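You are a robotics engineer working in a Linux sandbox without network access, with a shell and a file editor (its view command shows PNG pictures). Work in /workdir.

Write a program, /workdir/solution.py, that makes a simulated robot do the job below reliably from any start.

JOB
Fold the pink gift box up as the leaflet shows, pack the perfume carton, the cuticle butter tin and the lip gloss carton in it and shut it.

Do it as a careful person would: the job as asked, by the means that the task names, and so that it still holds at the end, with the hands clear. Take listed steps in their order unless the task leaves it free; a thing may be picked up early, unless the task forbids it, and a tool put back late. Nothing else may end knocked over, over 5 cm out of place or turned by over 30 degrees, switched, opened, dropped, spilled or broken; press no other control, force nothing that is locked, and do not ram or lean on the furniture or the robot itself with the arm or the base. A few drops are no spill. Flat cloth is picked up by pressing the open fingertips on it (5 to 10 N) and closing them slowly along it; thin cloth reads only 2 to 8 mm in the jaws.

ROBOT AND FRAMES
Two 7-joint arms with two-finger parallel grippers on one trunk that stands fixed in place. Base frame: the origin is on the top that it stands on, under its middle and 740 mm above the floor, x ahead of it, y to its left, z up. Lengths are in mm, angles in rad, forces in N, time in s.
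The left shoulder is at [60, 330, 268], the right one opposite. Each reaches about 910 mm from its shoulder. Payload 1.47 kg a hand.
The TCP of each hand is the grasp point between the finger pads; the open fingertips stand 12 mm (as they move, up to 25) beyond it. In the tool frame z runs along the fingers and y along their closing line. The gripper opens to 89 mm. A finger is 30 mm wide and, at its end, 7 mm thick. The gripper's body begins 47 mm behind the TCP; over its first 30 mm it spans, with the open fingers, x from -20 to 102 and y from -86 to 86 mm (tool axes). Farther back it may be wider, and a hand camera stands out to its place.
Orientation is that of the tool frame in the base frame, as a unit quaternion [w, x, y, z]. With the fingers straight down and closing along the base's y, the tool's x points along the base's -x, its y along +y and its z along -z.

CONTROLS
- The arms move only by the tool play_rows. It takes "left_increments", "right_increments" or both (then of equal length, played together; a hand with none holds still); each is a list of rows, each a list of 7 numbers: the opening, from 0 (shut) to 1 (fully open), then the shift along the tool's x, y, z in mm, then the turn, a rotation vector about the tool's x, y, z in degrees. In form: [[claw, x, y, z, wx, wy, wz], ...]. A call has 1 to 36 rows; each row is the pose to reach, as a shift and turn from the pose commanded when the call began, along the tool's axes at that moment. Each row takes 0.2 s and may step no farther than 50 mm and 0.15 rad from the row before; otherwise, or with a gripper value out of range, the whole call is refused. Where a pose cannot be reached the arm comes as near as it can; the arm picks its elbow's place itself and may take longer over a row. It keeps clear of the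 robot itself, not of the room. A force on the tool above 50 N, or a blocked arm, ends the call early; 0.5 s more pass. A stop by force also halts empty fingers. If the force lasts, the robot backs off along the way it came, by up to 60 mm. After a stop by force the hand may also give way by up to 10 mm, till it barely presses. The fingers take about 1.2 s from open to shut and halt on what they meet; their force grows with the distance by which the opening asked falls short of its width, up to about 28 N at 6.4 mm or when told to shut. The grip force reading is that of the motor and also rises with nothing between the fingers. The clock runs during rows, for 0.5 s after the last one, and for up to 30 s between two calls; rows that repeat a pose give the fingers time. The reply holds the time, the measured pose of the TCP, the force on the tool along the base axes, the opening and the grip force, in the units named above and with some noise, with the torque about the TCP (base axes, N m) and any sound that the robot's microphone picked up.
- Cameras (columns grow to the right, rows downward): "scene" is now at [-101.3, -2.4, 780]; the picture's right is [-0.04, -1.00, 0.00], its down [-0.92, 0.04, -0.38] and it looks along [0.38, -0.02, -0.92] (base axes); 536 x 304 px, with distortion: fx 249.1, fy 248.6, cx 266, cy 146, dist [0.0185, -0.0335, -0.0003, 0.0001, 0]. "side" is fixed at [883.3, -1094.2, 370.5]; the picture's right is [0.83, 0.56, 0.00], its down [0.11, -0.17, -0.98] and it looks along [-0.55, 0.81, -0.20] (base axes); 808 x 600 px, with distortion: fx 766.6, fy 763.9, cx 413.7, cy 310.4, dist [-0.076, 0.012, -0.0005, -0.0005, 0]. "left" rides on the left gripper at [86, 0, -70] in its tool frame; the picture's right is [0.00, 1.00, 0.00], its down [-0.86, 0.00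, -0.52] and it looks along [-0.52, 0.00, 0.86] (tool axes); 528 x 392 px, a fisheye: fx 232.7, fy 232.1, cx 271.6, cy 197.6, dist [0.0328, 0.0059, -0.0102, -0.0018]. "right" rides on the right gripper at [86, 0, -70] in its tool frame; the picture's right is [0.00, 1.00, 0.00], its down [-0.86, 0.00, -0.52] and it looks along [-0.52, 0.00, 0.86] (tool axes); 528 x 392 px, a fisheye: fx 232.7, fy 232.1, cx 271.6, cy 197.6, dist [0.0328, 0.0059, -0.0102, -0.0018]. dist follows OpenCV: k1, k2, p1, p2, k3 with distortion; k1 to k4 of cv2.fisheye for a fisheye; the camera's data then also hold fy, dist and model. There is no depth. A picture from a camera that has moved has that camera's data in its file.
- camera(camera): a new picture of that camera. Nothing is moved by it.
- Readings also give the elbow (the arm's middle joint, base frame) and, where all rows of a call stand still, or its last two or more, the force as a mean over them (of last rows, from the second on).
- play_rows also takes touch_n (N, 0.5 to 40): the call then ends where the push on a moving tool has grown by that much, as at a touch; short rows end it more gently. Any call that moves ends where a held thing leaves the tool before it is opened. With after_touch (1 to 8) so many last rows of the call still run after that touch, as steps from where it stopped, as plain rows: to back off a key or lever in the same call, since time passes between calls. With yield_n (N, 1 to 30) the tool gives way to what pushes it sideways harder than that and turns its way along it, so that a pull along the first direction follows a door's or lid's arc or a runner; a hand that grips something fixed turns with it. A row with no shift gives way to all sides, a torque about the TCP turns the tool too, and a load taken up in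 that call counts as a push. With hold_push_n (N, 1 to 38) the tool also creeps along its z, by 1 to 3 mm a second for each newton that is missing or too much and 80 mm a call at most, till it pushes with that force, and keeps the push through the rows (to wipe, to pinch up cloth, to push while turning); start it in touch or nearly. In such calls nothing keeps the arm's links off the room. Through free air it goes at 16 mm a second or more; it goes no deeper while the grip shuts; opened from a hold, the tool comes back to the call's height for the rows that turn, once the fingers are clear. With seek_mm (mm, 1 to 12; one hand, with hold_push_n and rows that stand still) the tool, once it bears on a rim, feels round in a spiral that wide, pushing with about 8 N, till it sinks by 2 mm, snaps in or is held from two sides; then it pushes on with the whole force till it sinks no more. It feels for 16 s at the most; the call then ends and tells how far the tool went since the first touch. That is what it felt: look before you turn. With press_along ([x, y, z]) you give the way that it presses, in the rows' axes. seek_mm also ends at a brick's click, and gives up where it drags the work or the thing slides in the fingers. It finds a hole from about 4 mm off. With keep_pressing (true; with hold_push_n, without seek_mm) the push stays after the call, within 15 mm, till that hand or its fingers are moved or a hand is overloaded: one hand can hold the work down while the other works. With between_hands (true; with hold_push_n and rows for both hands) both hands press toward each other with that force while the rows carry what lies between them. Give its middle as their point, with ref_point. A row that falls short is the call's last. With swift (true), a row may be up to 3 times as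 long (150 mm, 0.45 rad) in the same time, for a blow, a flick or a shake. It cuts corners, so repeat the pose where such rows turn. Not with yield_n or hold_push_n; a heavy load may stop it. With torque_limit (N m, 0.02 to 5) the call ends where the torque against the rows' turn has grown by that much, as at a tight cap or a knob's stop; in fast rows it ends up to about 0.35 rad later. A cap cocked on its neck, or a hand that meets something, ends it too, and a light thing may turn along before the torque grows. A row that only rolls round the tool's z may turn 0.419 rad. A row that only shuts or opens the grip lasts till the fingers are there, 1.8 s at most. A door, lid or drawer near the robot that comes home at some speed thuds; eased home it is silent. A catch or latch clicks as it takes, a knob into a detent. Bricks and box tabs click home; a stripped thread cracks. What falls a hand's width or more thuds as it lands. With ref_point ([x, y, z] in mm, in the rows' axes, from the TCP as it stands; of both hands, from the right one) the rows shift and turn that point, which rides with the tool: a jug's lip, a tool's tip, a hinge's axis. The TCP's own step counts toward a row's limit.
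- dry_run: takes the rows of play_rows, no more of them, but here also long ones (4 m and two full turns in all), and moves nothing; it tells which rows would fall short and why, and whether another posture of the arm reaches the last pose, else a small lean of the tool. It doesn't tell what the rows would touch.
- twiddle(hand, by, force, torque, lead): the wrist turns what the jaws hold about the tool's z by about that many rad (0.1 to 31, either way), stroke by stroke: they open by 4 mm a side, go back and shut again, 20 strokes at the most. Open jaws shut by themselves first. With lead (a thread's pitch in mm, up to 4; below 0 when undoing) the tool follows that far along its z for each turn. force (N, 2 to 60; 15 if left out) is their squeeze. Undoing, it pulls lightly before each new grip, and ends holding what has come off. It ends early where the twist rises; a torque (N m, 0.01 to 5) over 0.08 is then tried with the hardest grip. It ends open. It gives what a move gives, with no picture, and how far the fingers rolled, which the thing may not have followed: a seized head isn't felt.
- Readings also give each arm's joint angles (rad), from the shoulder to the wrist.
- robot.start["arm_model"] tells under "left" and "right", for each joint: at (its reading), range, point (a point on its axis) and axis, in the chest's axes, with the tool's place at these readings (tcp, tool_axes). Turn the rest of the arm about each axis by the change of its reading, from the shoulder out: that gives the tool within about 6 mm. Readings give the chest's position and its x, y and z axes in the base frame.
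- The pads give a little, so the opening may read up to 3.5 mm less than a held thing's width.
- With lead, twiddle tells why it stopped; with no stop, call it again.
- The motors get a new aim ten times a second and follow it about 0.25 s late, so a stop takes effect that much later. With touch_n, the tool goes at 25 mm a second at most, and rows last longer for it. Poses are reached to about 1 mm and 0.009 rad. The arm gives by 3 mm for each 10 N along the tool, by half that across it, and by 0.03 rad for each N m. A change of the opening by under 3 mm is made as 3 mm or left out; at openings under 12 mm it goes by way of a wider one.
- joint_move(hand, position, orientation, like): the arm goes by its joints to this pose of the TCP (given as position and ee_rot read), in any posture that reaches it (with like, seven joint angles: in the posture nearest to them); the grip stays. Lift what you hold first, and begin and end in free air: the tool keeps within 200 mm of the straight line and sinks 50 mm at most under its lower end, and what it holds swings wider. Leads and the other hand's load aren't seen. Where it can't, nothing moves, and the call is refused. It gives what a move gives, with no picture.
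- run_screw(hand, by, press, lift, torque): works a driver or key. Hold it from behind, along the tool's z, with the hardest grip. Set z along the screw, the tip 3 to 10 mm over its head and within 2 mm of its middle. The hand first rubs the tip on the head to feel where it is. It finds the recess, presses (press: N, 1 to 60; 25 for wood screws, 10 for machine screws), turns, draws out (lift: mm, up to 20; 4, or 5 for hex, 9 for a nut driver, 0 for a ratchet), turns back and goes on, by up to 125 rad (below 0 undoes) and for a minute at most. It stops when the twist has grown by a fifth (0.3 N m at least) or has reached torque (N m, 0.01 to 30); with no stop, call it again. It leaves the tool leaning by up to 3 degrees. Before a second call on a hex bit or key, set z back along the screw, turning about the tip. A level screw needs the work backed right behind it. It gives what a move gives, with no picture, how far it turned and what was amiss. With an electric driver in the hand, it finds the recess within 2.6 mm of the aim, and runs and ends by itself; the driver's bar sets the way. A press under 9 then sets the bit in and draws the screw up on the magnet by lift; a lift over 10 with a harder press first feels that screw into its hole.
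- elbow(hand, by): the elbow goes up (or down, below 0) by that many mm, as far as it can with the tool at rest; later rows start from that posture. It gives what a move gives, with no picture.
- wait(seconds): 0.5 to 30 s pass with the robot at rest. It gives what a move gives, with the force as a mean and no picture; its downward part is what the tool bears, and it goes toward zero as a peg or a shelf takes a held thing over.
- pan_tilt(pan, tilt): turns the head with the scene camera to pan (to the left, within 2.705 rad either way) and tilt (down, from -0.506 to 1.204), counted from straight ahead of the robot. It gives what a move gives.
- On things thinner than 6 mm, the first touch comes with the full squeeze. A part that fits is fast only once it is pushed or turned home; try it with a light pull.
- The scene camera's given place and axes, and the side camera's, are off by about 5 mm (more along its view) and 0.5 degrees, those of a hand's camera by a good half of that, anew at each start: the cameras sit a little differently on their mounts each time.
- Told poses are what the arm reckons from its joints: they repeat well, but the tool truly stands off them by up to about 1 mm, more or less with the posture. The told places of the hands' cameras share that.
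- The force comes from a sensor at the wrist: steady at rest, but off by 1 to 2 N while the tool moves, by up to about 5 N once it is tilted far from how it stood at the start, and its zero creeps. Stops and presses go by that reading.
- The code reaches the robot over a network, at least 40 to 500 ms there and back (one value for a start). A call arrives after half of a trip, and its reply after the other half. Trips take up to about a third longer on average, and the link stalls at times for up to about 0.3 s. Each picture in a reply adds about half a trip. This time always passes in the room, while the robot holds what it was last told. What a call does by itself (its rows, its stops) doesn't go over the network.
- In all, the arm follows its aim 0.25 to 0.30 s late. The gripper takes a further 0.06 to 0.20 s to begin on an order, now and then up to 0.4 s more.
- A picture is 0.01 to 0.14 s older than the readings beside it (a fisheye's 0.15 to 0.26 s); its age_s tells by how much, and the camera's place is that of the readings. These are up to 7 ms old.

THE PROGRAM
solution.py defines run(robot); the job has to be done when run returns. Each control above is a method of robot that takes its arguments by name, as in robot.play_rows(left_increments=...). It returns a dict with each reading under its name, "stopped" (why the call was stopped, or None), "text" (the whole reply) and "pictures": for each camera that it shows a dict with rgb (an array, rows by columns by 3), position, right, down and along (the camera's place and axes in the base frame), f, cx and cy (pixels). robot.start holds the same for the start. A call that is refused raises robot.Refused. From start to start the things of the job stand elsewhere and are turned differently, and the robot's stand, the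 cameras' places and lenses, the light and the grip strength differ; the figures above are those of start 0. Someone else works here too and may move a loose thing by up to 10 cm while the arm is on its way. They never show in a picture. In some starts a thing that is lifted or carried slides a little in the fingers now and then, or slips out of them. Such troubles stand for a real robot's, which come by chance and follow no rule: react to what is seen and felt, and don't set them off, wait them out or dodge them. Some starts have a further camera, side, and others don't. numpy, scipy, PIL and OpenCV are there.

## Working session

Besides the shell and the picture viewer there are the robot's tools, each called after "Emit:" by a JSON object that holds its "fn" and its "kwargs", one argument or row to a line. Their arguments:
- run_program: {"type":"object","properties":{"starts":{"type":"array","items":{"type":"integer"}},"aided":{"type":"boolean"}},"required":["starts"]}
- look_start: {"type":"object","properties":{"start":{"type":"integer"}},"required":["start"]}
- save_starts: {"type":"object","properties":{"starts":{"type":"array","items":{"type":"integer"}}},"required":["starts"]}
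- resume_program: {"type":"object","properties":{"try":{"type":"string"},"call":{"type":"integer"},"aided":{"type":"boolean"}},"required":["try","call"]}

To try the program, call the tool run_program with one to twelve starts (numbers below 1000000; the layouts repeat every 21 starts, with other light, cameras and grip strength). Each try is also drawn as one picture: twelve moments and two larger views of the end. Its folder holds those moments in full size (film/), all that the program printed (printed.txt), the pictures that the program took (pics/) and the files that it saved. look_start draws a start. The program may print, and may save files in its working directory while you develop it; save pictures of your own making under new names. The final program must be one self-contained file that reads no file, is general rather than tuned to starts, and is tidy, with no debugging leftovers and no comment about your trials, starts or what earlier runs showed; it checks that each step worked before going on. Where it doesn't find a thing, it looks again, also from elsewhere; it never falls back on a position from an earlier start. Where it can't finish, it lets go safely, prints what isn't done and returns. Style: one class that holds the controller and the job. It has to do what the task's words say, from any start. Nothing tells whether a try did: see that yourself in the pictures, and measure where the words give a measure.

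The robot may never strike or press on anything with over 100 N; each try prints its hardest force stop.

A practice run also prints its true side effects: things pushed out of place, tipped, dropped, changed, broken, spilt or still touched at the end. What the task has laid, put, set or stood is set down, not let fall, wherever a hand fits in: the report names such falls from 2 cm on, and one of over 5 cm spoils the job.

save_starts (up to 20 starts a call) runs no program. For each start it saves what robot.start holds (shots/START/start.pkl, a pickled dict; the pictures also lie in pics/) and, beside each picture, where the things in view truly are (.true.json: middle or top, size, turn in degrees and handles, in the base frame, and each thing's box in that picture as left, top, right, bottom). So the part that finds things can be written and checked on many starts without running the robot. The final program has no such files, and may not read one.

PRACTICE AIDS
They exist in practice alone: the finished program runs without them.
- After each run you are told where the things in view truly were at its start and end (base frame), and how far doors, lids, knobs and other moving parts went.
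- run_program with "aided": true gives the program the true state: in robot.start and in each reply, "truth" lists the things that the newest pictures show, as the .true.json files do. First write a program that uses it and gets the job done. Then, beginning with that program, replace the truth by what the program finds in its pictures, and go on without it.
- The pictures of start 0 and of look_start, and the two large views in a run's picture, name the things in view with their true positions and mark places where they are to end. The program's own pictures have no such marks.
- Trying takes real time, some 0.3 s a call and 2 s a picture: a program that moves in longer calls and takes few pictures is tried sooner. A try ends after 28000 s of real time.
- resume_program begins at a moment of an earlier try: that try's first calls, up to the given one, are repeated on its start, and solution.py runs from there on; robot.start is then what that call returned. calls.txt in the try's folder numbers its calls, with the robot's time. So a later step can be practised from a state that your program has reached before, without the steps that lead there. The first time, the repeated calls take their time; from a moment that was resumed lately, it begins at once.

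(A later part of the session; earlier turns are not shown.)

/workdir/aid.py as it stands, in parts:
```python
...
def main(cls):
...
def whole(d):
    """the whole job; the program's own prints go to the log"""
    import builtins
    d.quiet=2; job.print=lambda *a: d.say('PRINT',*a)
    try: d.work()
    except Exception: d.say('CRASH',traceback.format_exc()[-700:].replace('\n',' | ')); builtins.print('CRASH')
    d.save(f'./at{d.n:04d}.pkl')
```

```bash
cd /workdir; grep -v -e ' view ' -e ' square ' -e ' shut ' runs/078_start21/full.txt | cut -c1-210
```

```text
#356 [0/1] STEP roll a side wall in
#356 [0/1] 0.6 right [ 306.2 -199.3   89.6] None
#358 [6/1]  confirm left 0.84 110 err u-1.8 v-0.7 y-0.5 i-=28-5
#365 [26/1] nudged 2.8 | be+=89 back=89 | l[-0.  0.  0.] r[ 0. -1.  0.] [ 302. -200.   88.]
#367 [29/1] between | be+=82 back=81 | l[-0.  0. -0.] r[ 0. -1.  1.] [ 303. -201.   88.]
#371 [60/1]   ! stopped in row 3 (right hand): the held thing left the tool; the commanded pose is now the measured one
#372 [65/1] caged | be+=91 front=90 | l[ 4.  4. 25.] r[ 0. -1.  0.] [ 306. -202.   89.]
#374 [80/1] raised | fe+=91 i-=44 t-=13 o-=90 fe-=90 be-=90 | l[ 5.  5. 27.] r[-4.  1.  5.] [ 306. -202.   90.]
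#375 [84/1] ridge [-85.2 -10.4  75.2] | t-=25 i-=51 | l[ 5.  5. 26.] r[-0.  2. 15.] [ 306. -202.   90.]
#376 [88/1] ridge [-83.8 -10.6  70.9] | t-=64 i-=36 o-=88 | l[ 5.  5. 27.] r[ 0. -1. 12.] [ 306. -202.   90.]
#377 [92/1] ridge [-79.5  -9.4  64. ] | t-=95 i-=34 | l[ 4.  4. 26.] r[ 2. -3.  8.] [ 306. -202.   90.]
#378 [96/1] ridge [-77.4  -9.3  61.7] | i-=39 | l[ 4.  4. 26.] r[ 2. -0.  7.] [ 306. -203.   89.]
#380 [116/1] off | i-=29 t-=56 | l[ 2.  3. 25.] r[ 0. -1.  0.] [ 307. -203.   89.]
#383 [147/1] rolled | i-=108 o-=90 t-=70 | l[-0.  2. 25.] r[2. 1. 9.] [ 307. -205.   90.]
#385 [154/1] centred 9.2 [-90.2 -10.9  13.8] |  | l[ 0.  2. 26.] r[-1. -2.  2.] [ 307. -205.   89.]
#386 [159/1] open | i-=101 t-=78 | l[ 1.  4. 26.] r[ 0. -0.  0.] [ 307. -205.   89.]
#388 [167/1] above |  | l[ 1.  3. 26.] r[ 0. -0.  0.] [ 307. -205.   89.]
#389 [172/1]*   ! heard: click, click
#390 [179/1] pressed | t-=94 i-=87 | l[ 1.  3. 26.] r[ 3.  1. 28.] [ 308. -205.   89.]
#393 [194/1]   ! stopped in row 3 (left hand): the held thing left the tool; the commanded pose is now the measured one
#403 [221/5] look 4 0.84 [ 307. -202.   90.] err u-2.5 v-2.3 y-0.3 lid=0-1 fe+=84+2 be+=82-1
#403 [221/5] STEP tip the lid back
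#403 [221/6] 8.9 left [ 309.3 -204.5   89.7] None
#403 [231/15] carry 0.4 [ 260. -200.  165.]
#407 [248/16]  confirm left 0.59 78 err u-1.5 v-1.8 y+0.2 
#415 [269/17] look 1 0.62 [ 259. -198.  165.] err u-1.5 v-1.0 y-0.1 
#415 [269/17] 0.1 right [ 260.7 -197.4  164.9] None
#418 [279/18]  confirm left 0.80 51 err u+0.5 v-2.2 y-0.1 
#424 [303/18] lid | fe+=84 front=89 tuck=16 be+=81 lid=-34 back=84 | l[-0.  2.  2.] r[-1. -1.  1.] [ 258. -198.  164.]
#440 [361/22] look 3 0.78 [ 259. -197.  165.] err u-2.9 v+1.9 y-0.5 lid=-18-3 tuck=20+2
#440 [361/22] STEP bend a side flap
#440 [361/22] 9.3 right [ 261.3 -199.6  164.5] None
#440 [365/26] carry 0.3 [ 300. -200.   90.]
#445 [381/27]  confirm left 0.56 68 err u-1.8 v-0.4 y-0.2 lid=-18-3
#455 [416/28] look 1 0.95 [ 301. -197.   90.] err u-1.6 v-0.9 y+0.2 lid=-18-3
#455 [416/28] 0.0 left [ 301.9 -198.6   90.2] None
#460 [428/29]  confirm right 0.71 71 err u-1.5 v-1.0 y+1.3 lid=-18-3
#481 [501/34] look 3 0.86 [ 301. -196.   90.] err u+0.1 v-2.0 y-0.2 lid=-17-3 i+=24-1
#481 [501/34] STEP roll a side wall in
#481 [501/34] 1.8 left [ 303.  -195.9   89.8] None
#481 [504/37] carry 0.1 [ 280. -180.   75.]
#488 [519/38]  confirm left 0.83 20 err u+0.1 v+3.1 y-0.0 lid=-17-3
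#499 [539/39] look 1 0.94 [ 279. -180.   75.] err u-1.4 v-1.5 y-0.5 lid=-17-3
#499 [539/39] 0.1 left [ 280.1 -181.7   74.5] None
#504 [547/40]  confirm right 0.84 102 err u-4.5 v-2.8 y-0.5 lid=-17-4
#511 [574/40] caged | i-=88 | l[-0.  0. -0.] r[ 0. -0.  0.] [ 279. -182.   75.]
#513 [583/40] raised | i+=40 t+=16 o+=90 fe+=90 be+=90 | l[2. 2. 4.] r[-3. -1.  1.] [ 279. -183.   75.]
#514 [585/40] ridge [ 84.2 -10.2  75.8] | t+=28 i+=44 | l[1. 1. 9.] r[-2. -1.  0.] [ 279. -183.   75.]
#515 [588/40] ridge [ 82.  -10.   73.3] | t+=47 i+=38 | l[ 0.  0. 11.] r[-2.  0.  1.] [ 279. -183.   75.]
#516 [591/40] ridge [ 79.7 -10.1  67.8] | t+=82 i+=31 | l[-0. -1. 10.] r[-1. -1.  1.] [ 279. -182.   75.]
#517 [593/40] ridge [78.3 -8.7 63.7] | t+=94 o+=88 | l[-1.  0.  6.] r[-0.  0.  1.] [ 279. -182.   75.]
#519 [607/40] off | i+=25 t+=55 | l[-1.  0.  0.] r[ 0. -1.  0.] [ 279. -182.   75.]
#522 [632/40] rolled | i+=107 o+=90 t+=70 | l[0. 1. 7.] r[ 1. -1.  1.] [ 279. -182.   75.]
#525 [640/40] centred 9.2 [ 90.  -10.1  14.6] |  | l[-1. -0.  1.] r[-0. -0.  0.] [ 279. -182.   75.]
#526 [644/40] open | i+=102 t+=77 | l[-1. -0. -0.] r[ 0. -1.  1.] [ 279. -182.   75.]
#528 [651/40] above |  | l[-0.  0. -0.] r[ 0. -1.  1.] [ 279. -182.   75.]
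#529 [654/40]*   ! heard: click, click
#530 [661/40] pressed | t+=95 i+=86 | l[-4.  0. 27.] r[ 2. -2.  2.] [ 279. -182.   75.]
#554 [719/47] look 5 0.86 [ 279. -182.   75.] err u-1.0 v-1.4 y-0.1 lid=-17-0 t+=95-3 fe-=90-6 be-=90-5
#560 [730/47]  sight perf right 1.59 0.91 42 [ 1.3 -2.7  0.3] [398. 145.  13.] (-81, 0)
#560 [730/47]  sight cuti right 1.07 0.72 32 [ 1.9 -1.   0. ] [318.7 132.   13. ] (-81, 0)
#560 [731/47]  sight lip  right 1.49 0.89 33 [ 0.1 -1.7 -0.9] [466.5 156.1  13. ] (-81, 0)
#560 [731/47] STEP pack the perfume carton
#560 [731/48] 0.2 right [ 280.1 -183.3   74.9] (12, 1, {'left': np.float64(410.3545952011264), 'right': np.float64(0.20192632834852478)})
#562 [734/48]  sight perf right 1.64 0.91 42 [ 1.1 -2.6  0.2] [398. 145.  13.] (-81, 0)
#566 [742/48] grip 36.0 [ 0.  0. -2.] |  | l[-0.  0.  0.] r[ 0. -1.  0.] [ 279. -182.   75.]
#571 [761/49]  confirm right 0.85 110 err u-1.9 v-1.4 y-0.2 t+=95-3 fe-=90-6 be-=90-5
#573 [769/49] down [-44.1   4.9  35.3] 36.0 |  | l[-0.  0.  0.] r[-0. -0.  1.] [ 279. -182.   75.]
#576 [775/50] look 1 0.80 [ 279. -182.   75.] err u-1.8 v-1.7 y-0.4 t+=95-3 fe-=90-6 be-=90-5
#577 [776/50]  sight perf right 1.32 0.76 42 [ 1.8 -1.   1. ] [-51.6  11.   12. ] (-90, 0)
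#577 [776/50]  sight cuti right 0.22 0.00 7 [ 128.8 -600.6    0. ] [318.7 132.   13. ] (-81, 0)
#577 [776/50]  sight lip  right 0.33 0.00 0 [ 146.8 -587.6  -90. ] [466.5 156.1  13. ] (-81, 0)
#581 [784/50]  sight perf right 0.89 0.36 35 [120.2 376.7 -76. ] [-51.6  11.   12. ] (-90, 0)
#581 [784/51]  sight cuti right 0.99 0.83 32 [ 1.9 -1.6  0. ] [318.7 132.   13. ] (-81, 0)
#581 [784/51]  sight lip  right 1.50 0.89 34 [ 0.5 -2.1 -1. ] [466.5 156.1  13. ] (-81, 0)
#584 [789/51]  sight perf right 0.95 0.13 19 [-186.8  527.9   55.3] [-51.6  11.   12. ] (-90, 0)
#584 [789/51]  sight cuti right 1.70 0.86 24 [ 1.5 -0.5  0. ] [318.7 132.   13. ] (-81, 0)
#584 [789/51]  sight lip  right 1.65 0.92 46 [ 1.9 -1.5  0.3] [466.5 156.1  13. ] (-81, 0)
#584 [789/51] STEP pack the cuticle butter tin
#584 [789/51] 0.1 right [ 280.2 -184.2   74.6] (12, 1, {'left': np.float64(6.046559973437351), 'right': np.float64(0.12)})
#587 [795/51]  sight cuti right 1.70 0.89 32 [ 1.7 -1.9  0. ] [318.7 132.   13. ] (-81, 0)
#591 [803/51] grip 46.4 [ 0.   0.  -2.6] |  | l[-0.  0.  0.] r[ 0. -1.  0.] [ 279. -182.   75.]
#596 [817/52]  confirm right 0.90 116 err u-1.8 v-1.8 y-0.2 t+=95-3 fe-=90-6 be-=90-5
#598 [825/52] down [ 3.  17.2 30. ] 46.4 |  | l[-0.  0.  0.] r[-0. -1.  1.] [ 279. -182.   75.]
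#601 [830/53] look 1 0.82 [ 279. -182.   75.] err u-1.9 v-1.7 y-0.3 t+=95-3 fe-=90-6 be-=90-5
#602 [832/53]  sight perf right 1.16 0.59 33 [19.7 -5.   0.6] [-57.9  11.4  12. ] (-89, 0)
#602 [832/53]  sight cuti right 1.69 0.89 32 [ 0.9 -1.5  0. ] [ 1.3 22.1 12. ] (-97, 0)
#602 [832/53]  sight lip  right 0.33 0.00 0 [ 147.5 -539.7  -90. ] [466.5 156.1  13. ] (-81, 0)
#602 [832/53] STEP pack the lip gloss carton
#602 [832/53] 0.6 right [ 280.2 -184.3   74.7] (21, 1, {'left': np.float64(74.78670835863258), 'right': np.float64(0.6308198454584797)})
#606 [841/54]  sight lip  right 1.69 0.88 46 [ 1.6 -1.4  0.5] [466.5 156.1  13. ] (-81, 0)
#610 [847/54] grip 21.2 [0.  0.  2.1] |  | l[-0.  0.  0.] r[-0. -1.  1.] [ 279. -182.   75.]
#614 [858/54]  confirm right 0.93 76 err u-2.1 v-2.2 y-0.2 t+=95-3 fe-=90-6 be-=90-5
#616 [866/54] down [47.1 -0.1 38. ] 20.8 |  | l[-1.  0.  0.] r[-0. -1.  1.] [ 276. -180.   76.]
#619 [870/55] look 1 0.91 [ 276. -180.   76.] err u-2.2 v-2.8 y-0.1 t+=95-3 fe-=90-6 be-=90-5
#621 [873/55]  sight perf right 1.21 0.72 42 [ 1.6 -0.7  1.1] [-58.2  10.2  12. ] (-89, 0)
#621 [873/55]  sight cuti right 0.75 0.50 32 [ 1.1 -1.   0. ] [ 1.  20.9 12. ] (-97, 0)
#621 [873/56]  sight lip  right 0.99 0.72 46 [ 0.9 -1.4 -0.5] [50.5  4.3 12. ] (-90, 0)
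#623 [878/56]  sight perf right 1.12 0.20 31 [-13.  192.2 -64.1] [-58.2  10.2  12. ] (-89, 0)
#623 [878/56]  sight cuti right 1.63 0.89 32 [ 0.4 -1.9  0. ] [ 1.  20.9 12. ] (-97, 0)
#623 [878/56]  sight lip  right 1.59 0.92 46 [ 1.3 -3.   0. ] [50.5  4.3 12. ] (-90, 0)
#624 [879/56]  sight perf right 1.11 0.21 29 [-14.8 191.8 -65.4] [-58.2  10.2  12. ] (-89, 0)
#624 [879/56]  sight cuti right 1.64 0.89 32 [ 0.3 -2.   0. ] [ 1.  20.9 12. ] (-97, 0)
#624 [879/56]  sight lip  right 1.60 0.92 46 [ 1.4 -3.   0.1] [50.5  4.3 12. ] (-90, 0)
#626 [883/57]  sight perf right 1.31 0.70 42 [ 1.5 -0.8  0.3] [-58.2  10.2  12. ] (-89, 0)
#626 [883/57]  sight cuti right 0.22 0.00 0 [199.2 -29.8   0. ] [ 1.  20.9 12. ] (-97, 0)
#626 [883/57]  sight lip  right 1.24 0.86 46 [ 0.4 -1.3 -0.2] [50.5  4.3 12. ] (-90, 0)
#626 [883/57] STEP fold the tuck flap
#626 [884/57] 4.2 right [ 278.2 -182.8   75.9] None
#626 [890/63] carry 0.1 [ 300. -120.   90.]
#630 [901/64]  confirm left 0.83 19 err u-2.2 v+2.7 y+0.4 t+=95-3 fe-=90-6 be-=90-5
#640 [918/65]* look 1 0.75 [ 300. -118.   90.] err u-0.8 v-3.3 y-0.7 t+=95-3 fe-=90-6 be-=90-5
#640 [918/65] 0.1 right [ 303.3 -118.8   89.3] None
#643 [923/65]  confirm left 0.74 72 err u+0.1 v-3.8 y-0.1 t+=95-3 fe-=90-6 be-=90-5
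#649 [940/65] tuck | tuck=141 lid=-24 | l[-1.  1.  1.] r[ 0. -2.  3.] [ 304. -118.   90.]
#657 [966/68] look 2 0.77 [ 304. -118.   90.] err u-2.8 v-2.5 y-0.3 lid=-18-3 tuck=85+5 t+=94-3 fe-=90-6 be-=90-5
#657 [966/68] STEP fold a wing of the lid
#657 [966/68] 179.6 right [ 306.5 -120.8   89.7] None
#657 [969/70] carry 0.4 [260. -40.   0.]
#661 [979/71]  confirm left 0.83 20 err u-2.7 v+4.4 y-0.3 lid=-18-3 tuck=85+5 t+=94-3 fe-=90-6 be-=90-5
#671 [1000/72]* look 1 0.74 [261. -40.   0.] err u+1.7 v-3.1 y+0.3 lid=-17-3 tuck=85+5 t+=94-3 fe-=90-6 be-=90-5
#671 [1000/72] 0.0 left [262.7 -43.1   0.3] None
#676 [1010/73]  confirm right 0.81 81 err u+0.5 v-2.3 y-0.2 lid=-17-3 tuck=85+5 t+=94-3 fe-=90-5 be-=90-5
#683 [1031/73] wing | w+=152 lid=-17 tuck=84 | l[ 1. -1.  0.] r[-1. -0. -0.] [260. -43.   1.]
#697 [1064/75] look 2 0.70 [261. -44.   0.] err u+0.6 v+0.6 y+0.4 lid=-17+0 tuck=84-0 w+=90+1 fe-=90-6 be-=90-5
#697 [1064/75] STEP fold a wing of the lid
#697 [1064/75] 56.9 right [261.6 -43.4   0.4] None
#697 [1067/78] carry 0.6 [ 300. -280.   90.]
#704 [1081/79]  confirm left 0.62 20 err u+0.6 v+3.4 y+0.3 fe-=90-6 be-=90-5
#713 [1100/80] look 1 0.83 [ 299. -280.   90.] err u-1.2 v-0.8 y+0.2 fe-=90-6 be-=90-5
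#713 [1100/80] 0.1 right [ 299.8 -281.2   90.2] None
#716 [1105/80]  confirm left 0.68 88 err u-0.5 v-0.5 y-1.5 fe-=90-6 be-=90-5
#723 [1127/80] wing | w-=149 | l[1. 1. 0.] r[-2. -2.  1.] [ 299. -280.   90.]
#734 [1166/83]* look 2 0.86 [ 300. -280.   90.] err u-3.1 v+0.2 y-0.5 lid=-18+0 tuck=84-3 fe-=90-6 be-=90-5 w-=87+2
#734 [1166/83] STEP bring the lid down
#734 [1166/83] 2.0 right [ 299.8 -283.1   89.5] (1, -10)
#734 [1170/87] carry 0.1 [ 300. -200.   90.]
#737 [1178/88]  confirm left 0.79 20 err u-3.1 v+1.8 y+0.1 tuck=84-3 fe-=90-6 be-=90-5
#746 [1192/89]* look 1 0.89 [ 300. -196.   90.] err u-3.8 v-1.6 y-0.0 tuck=84-3 fe-=90-6 be-=90-5
#746 [1192/89] 0.0 right [ 301.6 -199.8   90. ] (1, -10)
#749 [1198/89]  confirm left 0.70 78 err u+0.2 v-1.4 y-0.1 tuck=84-3 fe-=90-6 be-=90-5
#772 [1251/89] released | tuck=100 lid=77 | l[ 0.  0. 20.] r[-0. -1. -0.] [ 301. -197.   91.]
#780 [1272/96] look 3 0.89 [ 301. -197.   91.] err u-1.4 v-1.6 y-0.2 lid=77-0 tuck=100-7 w+=90+1 fe-=90-6 be-=90-5 i-=89-3 w-=89+1
#780 [1272/96] STEP press the lid home
#780 [1272/96] 0.0 right [ 302.6 -198.4   90.8] None
#785 [1285/96]  confirm right 0.78 60 err u-1.4 v-1.8 y-0.2 tuck=100-7 fe-=90-6 be-=90-5 i-=89-3
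#787 [1291/96] pressed 61.624867572708766 | lid=91 tuck=88 back=91 | l[-0.  0.  0.] r[-3.  3. 11.] [ 301. -197.   91.]
#793 [1301/99] look 2 0.88 [ 301. -197.   91.] err u+0.8 v-1.2 y-0.6 lid=91-1 tuck=89+4 fe-=90-6 be-=90-5 i-=89-3
#793 [1301/99]* PRINT The box is folded, packed and shut.
```

View /workdir/runs/078_start21/film.png

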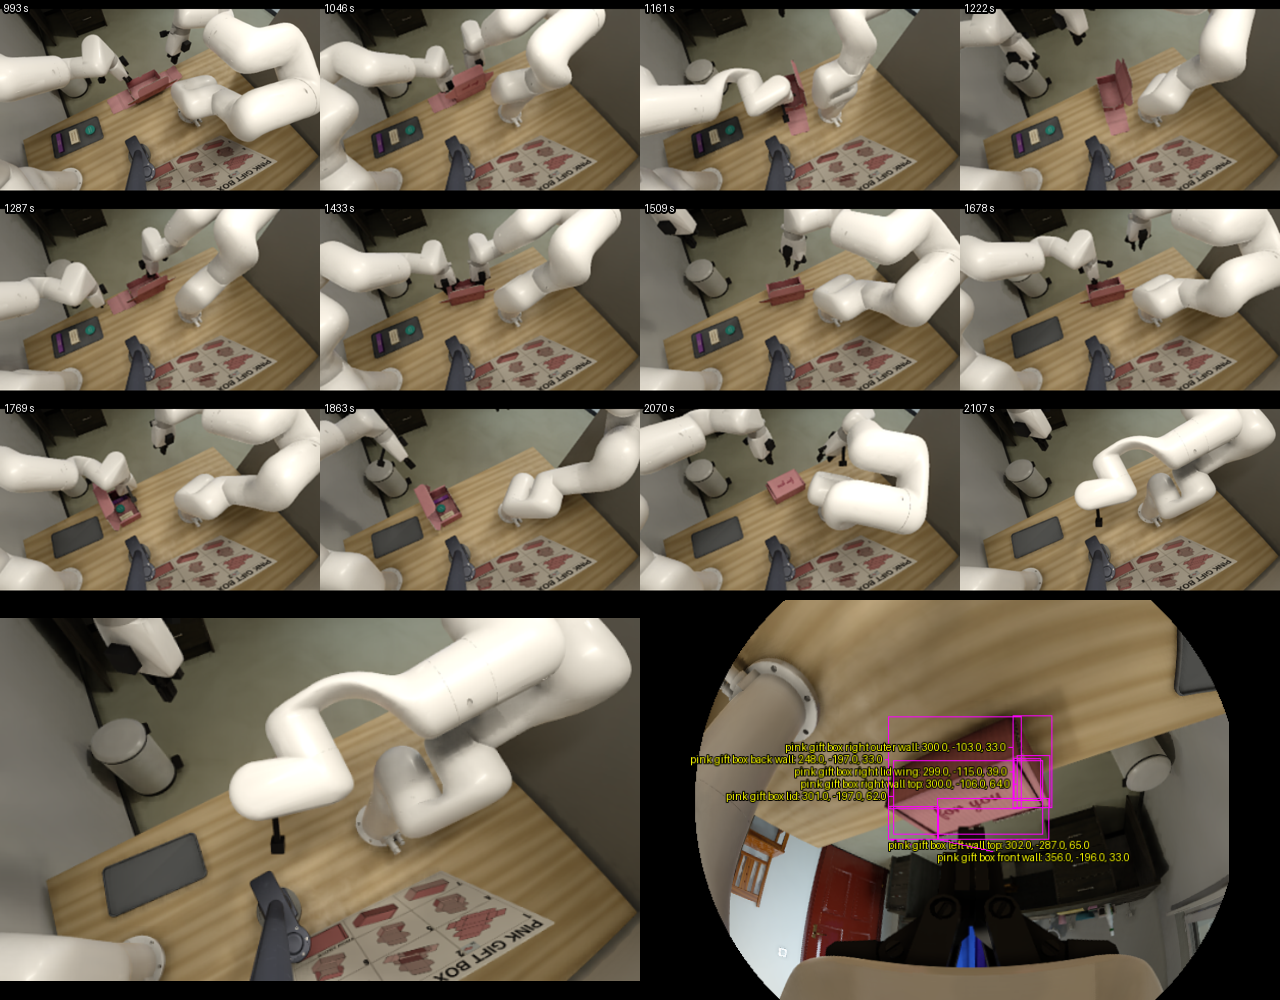

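```bash
cd /workdir; cat > solution.py <<'EOF'
import sys; sys.path.insert(0,'/workdir')
from aid import *
@main(Aided)
def run(d):
    whole(d)
EOF
cp solution.py v/whole_solution.py
```

```text
(no output)
```

Emit:
{"fn": "run_program", "kwargs": {
  "starts": [42,47,50,55,51,52,44,45,54,58],
  "aided": true
}}

```text
start 42: the program ran to its end; ended at 2021 s after 808 calls; force stops 0; side effects: none; picture: runs/079_start42/film.png
truly, at the start (base frame, mm): pink gift box middle [195.0, -210.0, 2.0], turned 90.0 degrees; perfume carton middle [242.0, 240.0, 13.0], turned -6.0 degrees; pink gift box inside top [191.0, -210.0, 3.0], turned 90.0 degrees; cuticle butter tin middle [234.0, 160.0, 13.0], turned -6.0 degrees; lip gloss carton middle [249.0, 309.0, 13.0], turned -6.0 degrees; pink gift box front wall middle [281.0, -210.0, 2.0], turned to 0.0 degrees (shut 90.0, open 0.0); pink gift box right front ear middle [279.0, -96.0, 2.0], turned to -0.0 degrees (shut 90.0, open 0.0); present tray middle [241.0, 230.0, 5.0], turned -6.0 degrees; pink gift box left front ear middle [280.0, -324.0, 2.0], turned to -0.0 degrees (shut 90.0, open 0.0); pink gift box right outer wall middle [195.0, -85.0, 2.0], turned to -0.0 degrees (shut 90.0, open 0.0); pink gift box right wall top middle [194.0, -51.0, 2.0], turned to 0.0 degrees (shut 90.0, open 0.0); pink gift box right inner wall middle [194.0, -16.0, 2.0], turned to 0.0 degrees (shut 90.0, open 0.0); pink gift box left outer wall middle [196.0, -335.0, 2.0], turned to -0.0 degrees (shut 90.0, open 0.0); pink gift box left wall top middle [197.0, -370.0, 2.0], turned to 0.0 degrees (shut 90.0, open 0.0); pink gift box back wall middle [110.0, -211.0, 2.0], turned to -0.0 degrees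 (shut 90.0, open 0.0); pink gift box right back ear middle [111.0, -97.0, 2.0], turned to 0.0 degrees (shut 90.0, open 0.0)
truly, at the end (base frame, mm): pink gift box middle [300.0, -179.0, 2.0], turned 90.0 degrees; perfume carton middle [283.0, -234.0, 12.0], turned 0.0 degrees; pink gift box inside top [296.0, -179.0, 3.0], turned 90.0 degrees; cuticle butter tin middle [277.0, -175.0, 12.0], turned -7.0 degrees; lip gloss carton middle [296.0, -126.0, 12.0], turned -1.0 degrees; pink gift box right wall top middle [299.0, -89.0, 64.0], turned to 94.4 degrees (shut 90.0, open 0.0); pink gift box lid middle [300.0, -179.0, 62.0], turned to 91.3 degrees (shut 90.0, open 0.0); pink gift box right lid wing middle [298.0, -97.0, 39.0], turned to 89.0 degrees (shut 90.0, open 0.0); pink gift box right back ear middle [270.0, -89.0, 31.0], turned to 89.5 degrees (shut 90.0, open 0.0); pink gift box right inner wall middle [299.0, -93.0, 33.0], turned to 85.0 degrees (shut 90.0, open 0.0); pink gift box right outer wall middle [299.0, -86.0, 33.0], turned to 89.6 degrees (shut 90.0, open 0.0); pink gift box back wall middle [247.0, -180.0, 33.0], turned to 91.2 degrees (shut 90.0, open 0.0); pink gift box right front ear middle [330.0, -89.0, 32.0], turned to 89.5 degrees (shut 90.0, open 0.0); pink gift box tuck flap middle [352.0, -179.0, 32.0], turned to 88.3 degrees (shut 90.0, open 0.0); pink gift box front wall middle [355.0, -179.0, 33.0], turned to 89.2 degrees (shut 90.0, open 0.0); pink gift box left wall top middle [301.0, -270.0, 64.0], turned to 92.2 degrees (shut 90.0, open 0.0)
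truly, parts that move: pink gift box front wall turns from 90 (shut) to 0 (open) degrees: 0 at the start, 0 to 137.9 on the way, 89.2 at the end; pink gift box right front ear turns from 90 (shut) to 0 (open) degrees: -0 at the start, -6.2 to 141.8 on the way, 89.5 at the end; pink gift box left front ear turns from 90 (shut) to 0 (open) degrees: -0 at the start, -6.2 to 142.8 on the way, 89.5 at the end; pink gift box right outer wall turns from 90 (shut) to 0 (open) degrees: -0 at the start, -0 to 90.4 on the way, 89.6 at the end; pink gift box right wall top turns from 90 (shut) to 0 (open) degrees: 0 at the start, 0 to 98 on the way, 94.4 at the end; pink gift box right inner wall turns from 90 (shut) to 0 (open) degrees: 0 at the start, 0 to 109.9 on the way, 85 at the end; pink gift box left outer wall turns from 90 (shut) to 0 (open) degrees: -0 at the start, -0 to 90.4 on the way, 89.6 at the end; pink gift box left wall top turns from 90 (shut) to 0 (open) degrees: 0 at the start, -1.1 to 97.6 on the way, 92.2 at the end

start 47: the program ran to its end; ended at 1598 s after 647 calls; force stops 0; side effects: none; picture: runs/079_start47/film.png
truly, at the start (base frame, mm): pink gift box middle [210.0, -188.0, 2.0], turned 116.0 degrees; perfume carton middle [174.0, 188.0, 13.0], turned -98.0 degrees; pink gift box inside top [207.0, -190.0, 3.0], turned 116.0 degrees; cuticle butter tin middle [95.0, 199.0, 13.0], turned -98.0 degrees; lip gloss carton middle [243.0, 179.0, 13.0], turned -98.0 degrees; pink gift box left front ear middle [336.0, -253.0, 2.0], turned to -0.0 degrees (shut 90.0, open 0.0); pink gift box front wall middle [287.0, -150.0, 2.0], turned to 0.0 degrees (shut 90.0, open 0.0); pink gift box left outer wall middle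 [266.0, -300.0, 2.0], turned to -0.0 degrees (shut 90.0, open 0.0); pink gift box left wall top middle [281.0, -331.0, 2.0], turned to 0.0 degrees (shut 90.0, open 0.0); pink gift box left inner wall middle [296.0, -362.0, 2.0], turned to 0.0 degrees (shut 90.0, open 0.0); pink gift box right front ear middle [235.0, -49.0, 2.0], turned to -0.0 degrees (shut 90.0, open 0.0); pink gift box left back ear middle [185.0, -327.0, 2.0], turned to 0.0 degrees (shut 90.0, open 0.0); present tray middle [164.0, 190.0, 5.0], turned -98.0 degrees; pink gift box right outer wall middle [155.0, -76.0, 2.0], turned to -0.0 degrees (shut 90.0, open 0.0); pink gift box back wall middle [133.0, -226.0, 2.0], turned to -0.0 degrees (shut 90.0, open 0.0); pink gift box right wall top middle [139.0, -45.0, 2.0], turned to 0.0 degrees (shut 90.0, open 0.0)
truly, at the end (base frame, mm): pink gift box middle [268.0, -162.0, 2.0], turned 77.0 degrees; perfume carton middle [242.0, -208.0, 12.0], turned -12.0 degrees; pink gift box inside top [264.0, -161.0, 3.0], turned 77.0 degrees; cuticle butter tin middle [247.0, -155.0, 12.0], turned -65.0 degrees; lip gloss carton middle [278.0, -110.0, 12.0], turned -20.0 degrees; pink gift box left lid wing middle [175.0, -249.0, 115.0], turned to 0.4 degrees (shut 90.0, open 0.0); pink gift box left wall top middle [248.0, -250.0, 65.0], turned to 91.0 degrees (shut 90.0, open 0.0); pink gift box tuck flap middle [184.0, -143.0, 192.0], turned to 19.8 degrees (shut 90.0, open 0.0); pink gift box left front ear middle [277.0, -256.0, 32.0], turned to 89.5 degrees (shut 90.0, open 0.0); pink gift box left outer wall middle [247.0, -253.0, 33.0], turned to 89.6 degrees (shut 90.0, open 0.0); pink gift box left inner wall middle [249.0, -246.0, 33.0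], turned to 88.4 degrees (shut 90.0, open 0.0); pink gift box lid middle [199.0, -146.0, 115.0], turned to -16.9 degrees (shut 90.0, open 0.0); pink gift box left back ear middle [218.0, -243.0, 32.0], turned to 89.5 degrees (shut 90.0, open 0.0); pink gift box front wall middle [320.0, -174.0, 33.0], turned to 89.9 degrees (shut 90.0, open 0.0); pink gift box right wall top middle [288.0, -74.0, 64.0], turned to 92.4 degrees (shut 90.0, open 0.0); pink gift box right lid wing middle [222.0, -43.0, 115.0], turned to -0.3 degrees (shut 90.0, open 0.0)
truly, parts that move: pink gift box left front ear turns from 90 (shut) to 0 (open) degrees: -0 at the start, -10 to 137.2 on the way, 89.5 at the end; pink gift box front wall turns from 90 (shut) to 0 (open) degrees: 0 at the start, 0 to 139.8 on the way, 89.9 at the end; pink gift box left outer wall turns from 90 (shut) to 0 (open) degrees: -0 at the start, -0.1 to 90.4 on the way, 89.6 at the end; pink gift box left wall top turns from 90 (shut) to 0 (open) degrees: 0 at the start, -1 to 97 on the way, 91 at the end; pink gift box left inner wall turns from 90 (shut) to 0 (open) degrees: 0 at the start, 0 to 108.6 on the way, 88.4 at the end; pink gift box right front ear turns from 90 (shut) to 0 (open) degrees: -0 at the start, -10 to 141.4 on the way, 89.5 at the end; pink gift box left back ear turns from 90 (shut) to 0 (open) degrees: 0 at the start, -8.7 to 137.9 on the way, 89.5 at the end; pink gift box right outer wall turns from 90 (shut) to 0 (open) degrees: -0 at the start, -0 to 90.4 on the way, 89.6 at the end

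start 50: the program ran to its end; ended at 1755 s after 615 calls; force stops 0; side effects: none; picture: runs/079_start50/film.png
truly, at the start (base frame, mm): pink gift box middle [162.0, 44.0, 2.0], turned 72.0 degrees; perfume carton middle [137.0, 498.0, 13.0], turned -71.0 degrees; pink gift box inside top [159.0, 45.0, 3.0], turned 72.0 degrees; cuticle butter tin middle [62.0, 472.0, 13.0], turned -71.0 degrees; lip gloss carton middle [203.0, 521.0, 13.0], turned -71.0 degrees; pink gift box right front ear middle [277.0, 127.0, 2.0], turned to -0.0 degrees (shut 90.0, open 0.0); present tray middle [128.0, 495.0, 5.0], turned -71.0 degrees; pink gift box front wall middle [244.0, 18.0, 2.0], turned to 0.0 degrees (shut 90.0, open 0.0); pink gift box right outer wall middle [200.0, 163.0, 2.0], turned to -0.0 degrees (shut 90.0, open 0.0); pink gift box right wall top middle [211.0, 197.0, 2.0], turned to 0.0 degrees (shut 90.0, open 0.0); pink gift box right inner wall middle [221.0, 229.0, 2.0], turned to 0.0 degrees (shut 90.0, open 0.0); pink gift box left front ear middle [208.0, -90.0, 2.0], turned to -0.0 degrees (shut 90.0, open 0.0)
truly, at the end (base frame, mm): pink gift box middle [213.0, 11.0, 2.0], turned 122.0 degrees; perfume carton middle [137.0, 498.0, 13.0], turned -71.0 degrees; pink gift box inside top [210.0, 9.0, 3.0], turned 122.0 degrees; cuticle butter tin middle [62.0, 472.0, 13.0], turned -71.0 degrees; lip gloss carton middle [203.0, 521.0, 13.0], turned -71.0 degrees; pink gift box tuck flap middle [155.0, -26.0, 194.0], turned to 25.0 degrees (shut 90.0, open 0.0); pink gift box right lid wing middle [99.0, 63.0, 116.0], turned to 0.2 degrees (shut 90.0, open 0.0); pink gift box lid middle [154.0, -26.0, 116.0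], turned to 0.1 degrees (shut 90.0, open 0.0); pink gift box right front ear middle [193.0, 108.0, 34.0], turned to 80.2 degrees (shut 90.0, open 0.0); pink gift box right back ear middle [134.0, 73.0, 35.0], turned to 78.3 degrees (shut 90.0, open 0.0); pink gift box front wall middle [262.0, 41.0, 33.0], turned to 84.0 degrees (shut 90.0, open 0.0); pink gift box back wall middle [164.0, -20.0, 33.0], turned to 82.0 degrees (shut 90.0, open 0.0); pink gift box left lid wing middle [210.0, -115.0, 116.0], turned to 0.2 degrees (shut 90.0, open 0.0); pink gift box right outer wall middle [147.0, 117.0, 2.0], turned to 0.0 degrees (shut 90.0, open 0.0); pink gift box left inner wall middle [267.0, -76.0, 64.0], turned to 68.0 degrees (shut 90.0, open 0.0); pink gift box right wall top middle [129.0, 147.0, 2.0], turned to -0.4 degrees (shut 90.0, open 0.0)
truly, parts that move: pink gift box right front ear turns from 90 (shut) to 0 (open) degrees: -0 at the start, -14.5 to 135.7 on the way, 80.2 at the end; pink gift box front wall turns from 90 (shut) to 0 (open) degrees: 0 at the start, 0 to 141.9 on the way, 84 at the end; pink gift box right outer wall turns from 90 (shut) to 0 (open) degrees: -0 at the start, -0 to 0.7 on the way, 0 at the end; pink gift box right wall top turns from 90 (shut) to 0 (open) degrees: 0 at the start, -1 to 0.1 on the way, -0.4 at the end; pink gift box right inner wall turns from 90 (shut) to 0 (open) degrees: 0 at the start, 0 to 1.1 on the way, 0.4 at the end; pink gift box left front ear turns from 90 (shut) to 0 (open) degrees: -0 at the start, -14.5 to 142.1 on the way, 84.1 at the end; pink gift box right back ear turns from 90 (shut) to 0 (open) degrees: 0 at the start, -8.7 to 134.7 on the way, 78.3 at the end; pink gift box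 back wall turns from 90 (shut) to 0 (open) degrees: -0 at the start, -0.1 to 140.4 on the way, 82 at the end

start 55: the program ran to its end; ended at 1698 s after 651 calls; force stops 0; side effects: none; picture: runs/079_start55/film.png
truly, at the start (base frame, mm): pink gift box middle [152.0, -106.0, 2.0], turned 107.0 degrees; perfume carton middle [224.0, 256.0, 13.0], turned 180.0 degrees; pink gift box inside top [148.0, -108.0, 3.0], turned 107.0 degrees; cuticle butter tin middle [225.0, 336.0, 13.0], turned 180.0 degrees; lip gloss carton middle [223.0, 186.0, 13.0], turned 180.0 degrees; pink gift box front wall middle [234.0, -82.0, 2.0], turned to 0.0 degrees (shut 90.0, open 0.0); pink gift box left front ear middle [265.0, -191.0, 2.0], turned to -0.0 degrees (shut 90.0, open 0.0); pink gift box right front ear middle [200.0, 27.0, 2.0], turned to -0.0 degrees (shut 90.0, open 0.0); present tray middle [224.0, 266.0, 5.0], turned 180.0 degrees; pink gift box left outer wall middle [188.0, -226.0, 2.0], turned to -0.0 degrees (shut 90.0, open 0.0); pink gift box right outer wall middle [116.0, 13.0, 2.0], turned to -0.0 degrees (shut 90.0, open 0.0); pink gift box left wall top middle [198.0, -260.0, 2.0], turned to 0.0 degrees (shut 90.0, open 0.0); pink gift box right wall top middle [106.0, 47.0, 2.0], turned to 0.0 degrees (shut 90.0, open 0.0)
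truly, at the end (base frame, mm): pink gift box middle [220.0, -127.0, 2.0], turned 104.0 degrees; perfume carton middle [224.0, 256.0, 13.0], turned 180.0 degrees; pink gift box inside top [216.0, -128.0, 3.0], turned 104.0 degrees; cuticle butter tin middle [225.0, 336.0, 13.0], turned 180.0 degrees; lip gloss carton middle [223.0, 186.0, 13.0], turned 180.0 degrees; pink gift box tuck flap middle [151.0, -144.0, 194.0], turned to 25.2 degrees (shut 90.0, open 0.0); pink gift box right lid wing middle [125.0, -43.0, 116.0], turned to 0.2 degrees (shut 90.0, open 0.0); pink gift box lid middle [151.0, -144.0, 116.0], turned to -0.0 degrees (shut 90.0, open 0.0); pink gift box right front ear middle [261.0, -3.0, 30.0], turned to -31.6 degrees (shut 90.0, open 0.0); pink gift box front wall middle [276.0, -112.0, 32.0], turned to 82.6 degrees (shut 90.0, open 0.0); pink gift box right back ear middle [162.0, -44.0, 35.0], turned to 78.7 degrees (shut 90.0, open 0.0); pink gift box left lid wing middle [177.0, -246.0, 116.0], turned to 0.1 degrees (shut 90.0, open 0.0); pink gift box back wall middle [163.0, -141.0, 33.0], turned to 81.4 degrees (shut 90.0, open 0.0); pink gift box left inner wall middle [246.0, -227.0, 68.0], turned to 66.7 degrees (shut 90.0, open 0.0); pink gift box right outer wall middle [189.0, -6.0, 2.0], turned to -0.0 degrees (shut 90.0, open 0.0); pink gift box left front ear middle [277.0, -209.0, 34.0], turned to 82.0 degrees (shut 90.0, open 0.0)
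truly, parts that move: pink gift box front wall turns from 90 (shut) to 0 (open) degrees: 0 at the start, 0 to 140.8 on the way, 82.6 at the end; pink gift box left front ear turns from 90 (shut) to 0 (open) degrees: -0 at the start, -12.2 to 138.7 on the way, 82 at the end; pink gift box right front ear turns from 90 (shut) to 0 (open) degrees: -0 at the start, -36.2 to -0 on the way, -31.6 at the end; pink gift box left outer wall turns from 90 (shut) to 0 (open) degrees: -0 at the start, -0 to 90.5 on the way, 51.4 at the end; pink gift box right outer wall turns from 90 (shut) to 0 (open) degrees: -0 at the start, -0 to 1.1 on the way, -0 at the end; pink gift box left wall top turns from 90 (shut) to 0 (open) degrees: 0 at the start, -1 to 84.9 on the way, 41.9 at the end; pink gift box right wall top turns from 90 (shut) to 0 (open) degrees: 0 at the start, 0 to 0 on the way, 0 at the end; pink gift box left inner wall turns from 90 (shut) to 0 (open) degrees: 0 at the start, 0 to 111.9 on the way, 66.7 at the end

start 51: the program ran to its end; ended at 1607 s after 654 calls; force stops 0; side effects: none; picture: runs/079_start51/film.png
truly, at the start (base frame, mm): pink gift box middle [184.0, -114.0, 2.0], turned 56.0 degrees; perfume carton middle [505.0, 158.0, 13.0], turned -65.0 degrees; pink gift box inside top [181.0, -111.0, 3.0], turned 56.0 degrees; cuticle butter tin middle [432.0, 125.0, 13.0], turned -65.0 degrees; lip gloss carton middle [569.0, 187.0, 13.0], turned -65.0 degrees; present tray middle [496.0, 154.0, 5.0], turned -65.0 degrees; pink gift box right inner wall middle [292.0, 48.0, 2.0], turned to 0.0 degrees (shut 90.0, open 0.0); pink gift box right front ear middle [318.0, -66.0, 2.0], turned to -0.0 degrees (shut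 90.0, open 0.0); pink gift box front wall middle [255.0, -161.0, 2.0], turned to 0.0 degrees (shut 90.0, open 0.0); pink gift box right wall top middle [273.0, 19.0, 2.0], turned to 0.0 degrees (shut 90.0, open 0.0); pink gift box right outer wall middle [254.0, -10.0, 2.0], turned to -0.0 degrees (shut 90.0, open 0.0); pink gift box left front ear middle [191.0, -255.0, 2.0], turned to -0.0 degrees (shut 90.0, open 0.0); pink gift box right back ear middle [178.0, 28.0, 2.0], turned to 0.0 degrees (shut 90.0, open 0.0); pink gift box back wall middle [113.0, -66.0, 2.0], turned to -0.0 degrees (shut 90.0, open 0.0); pink gift box left outer wall middle [115.0, -218.0, 2.0], turned to -0.0 degrees (shut 90.0, open 0.0); pink gift box left wall top middle [96.0, -247.0, 2.0], turned to 0.0 degrees (shut 90.0, open 0.0)
truly, at the end (base frame, mm): pink gift box middle [215.0, -19.0, 2.0], turned 122.0 degrees; perfume carton middle [238.0, -72.0, 12.0], turned 34.0 degrees; pink gift box inside top [211.0, -21.0, 3.0], turned 122.0 degrees; cuticle butter tin middle [197.0, -29.0, 12.0], turned -32.0 degrees; lip gloss carton middle [183.0, 23.0, 12.0], turned 30.0 degrees; present tray middle [496.0, 154.0, 5.0], turned -65.0 degrees; pink gift box left front ear middle [288.0, -79.0, 32.0], turned to 89.5 degrees (shut 90.0, open 0.0); pink gift box left wall top middle [263.0, -96.0, 65.0], turned to 90.8 degrees (shut 90.0, open 0.0); pink gift box left outer wall middle [265.0, -98.0, 33.0], turned to 89.6 degrees (shut 90.0, open 0.0); pink gift box left inner wall middle [261.0, -92.0, 33.0], turned to 88.6 degrees (shut 90.0, open 0.0); pink gift box front wall middle [260.0, 10.0, 33.0], turned to 90.1 degrees (shut 90.0, open 0.0); pink gift box left lid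 wing middle [211.0, -146.0, 115.0], turned to 0.1 degrees (shut 90.0, open 0.0); pink gift box left back ear middle [237.0, -112.0, 32.0], turned to 89.5 degrees (shut 90.0, open 0.0); pink gift box right front ear middle [192.0, 73.0, 32.0], turned to 89.5 degrees (shut 90.0, open 0.0); pink gift box lid middle [155.0, -57.0, 114.0], turned to -17.0 degrees (shut 90.0, open 0.0); pink gift box right wall top middle [167.0, 57.0, 64.0], turned to 94.6 degrees (shut 90.0, open 0.0)
truly, parts that move: pink gift box right inner wall turns from 90 (shut) to 0 (open) degrees: 0 at the start, 0 to 108.9 on the way, 84.7 at the end; pink gift box right front ear turns from 90 (shut) to 0 (open) degrees: -0 at the start, -14.4 to 139.8 on the way, 89.5 at the end; pink gift box front wall turns from 90 (shut) to 0 (open) degrees: 0 at the start, 0 to 141.8 on the way, 90.1 at the end; pink gift box right wall top turns from 90 (shut) to 0 (open) degrees: 0 at the start, 0 to 98 on the way, 94.6 at the end; pink gift box right outer wall turns from 90 (shut) to 0 (open) degrees: -0 at the start, -0 to 90.4 on the way, 89.6 at the end; pink gift box left front ear turns from 90 (shut) to 0 (open) degrees: -0 at the start, -14.4 to 139.8 on the way, 89.5 at the end; pink gift box right back ear turns from 90 (shut) to 0 (open) degrees: 0 at the start, -1.1 to 135.8 on the way, 89.5 at the end; pink gift box back wall turns from 90 (shut) to 0 (open) degrees: -0 at the start, -0.2 to 140.5 on the way, 89.3 at the end

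start 52: the program ran to its end; ended at 2089 s after 870 calls; force stops 0; side effects: none; picture: runs/079_start52/film.png
truly, at the start (base frame, mm): pink gift box middle [117.0, -132.0, 2.0], turned 82.0 degrees; perfume carton middle [372.0, 78.0, 13.0], turned 108.0 degrees; pink gift box inside top [113.0, -131.0, 3.0], turned 82.0 degrees; cuticle butter tin middle [448.0, 103.0, 13.0], turned 108.0 degrees; lip gloss carton middle [305.0, 56.0, 13.0], turned 108.0 degrees; present tray middle [381.0, 81.0, 5.0], turned 108.0 degrees; pink gift box front wall middle [202.0, -144.0, 2.0], turned to 0.0 degrees (shut 90.0, open 0.0); pink gift box left front ear middle [184.0, -256.0, 2.0], turned to -0.0 degrees (shut 90.0, open 0.0); pink gift box right front ear middle [216.0, -31.0, 2.0], turned to -0.0 degrees (shut 90.0, open 0.0); pink gift box left outer wall middle [99.0, -255.0, 2.0], turned to -0.0 degrees (shut 90.0, open 0.0); pink gift box right inner wall middle [145.0, 61.0, 2.0], turned to 0.0 degrees (shut 90.0, open 0.0); pink gift box left wall top middle [95.0, -290.0, 2.0], turned to 0.0 degrees (shut 90.0, open 0.0); pink gift box right wall top middle [140.0, 27.0, 2.0], turned to 0.0 degrees (shut 90.0, open 0.0); pink gift box left inner wall middle [90.0, -324.0, 2.0], turned to 0.0 degrees (shut 90.0, open 0.0); pink gift box right outer wall middle [135.0, -8.0, 2.0], turned to -0.0 degrees (shut 90.0, open 0.0)
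truly, at the end (base frame, mm): pink gift box middle [280.0, -79.0, 2.0], turned 136.0 degrees; perfume carton middle [313.0, -124.0, 12.0], turned 47.0 degrees; pink gift box inside top [277.0, -82.0, 3.0], turned 136.0 degrees; cuticle butter tin middle [261.0, -94.0, 12.0], turned 39.0 degrees; pink gift box left wall top middle [345.0, -142.0, 64.0], turned to 91.9 degrees (shut 90.0, open 0.0); pink gift box left back ear middle [324.0, -164.0, 31.0], turned to 89.5 degrees (shut 90.0, open 0.0); pink gift box left lid wing middle [338.0, -138.0, 39.0], turned to 89.0 degrees (shut 90.0, open 0.0); pink gift box left outer wall middle [347.0, -145.0, 33.0], turned to 89.6 degrees (shut 90.0, open 0.0); pink gift box left inner wall middle [342.0, -140.0, 33.0], turned to 87.4 degrees (shut 90.0, open 0.0); pink gift box lid middle [280.0, -80.0, 62.0], turned to 91.2 degrees (shut 90.0, open 0.0); pink gift box back wall middle [243.0, -118.0, 33.0], turned to 91.2 degrees (shut 90.0, open 0.0); pink gift box left front ear middle [366.0, -121.0, 32.0], turned to 89.5 degrees (shut 90.0, open 0.0); present tray middle [383.0, 91.0, 5.0], turned 99.0 degrees; pink gift box tuck flap middle [316.0, -43.0, 32.0], turned to 88.4 degrees (shut 90.0, open 0.0); pink gift box front wall middle [318.0, -40.0, 33.0], turned to 89.2 degrees (shut 90.0, open 0.0); pink gift box right wall top middle [216.0, -16.0, 64.0], turned to 94.0 degrees (shut 90.0, open 0.0)
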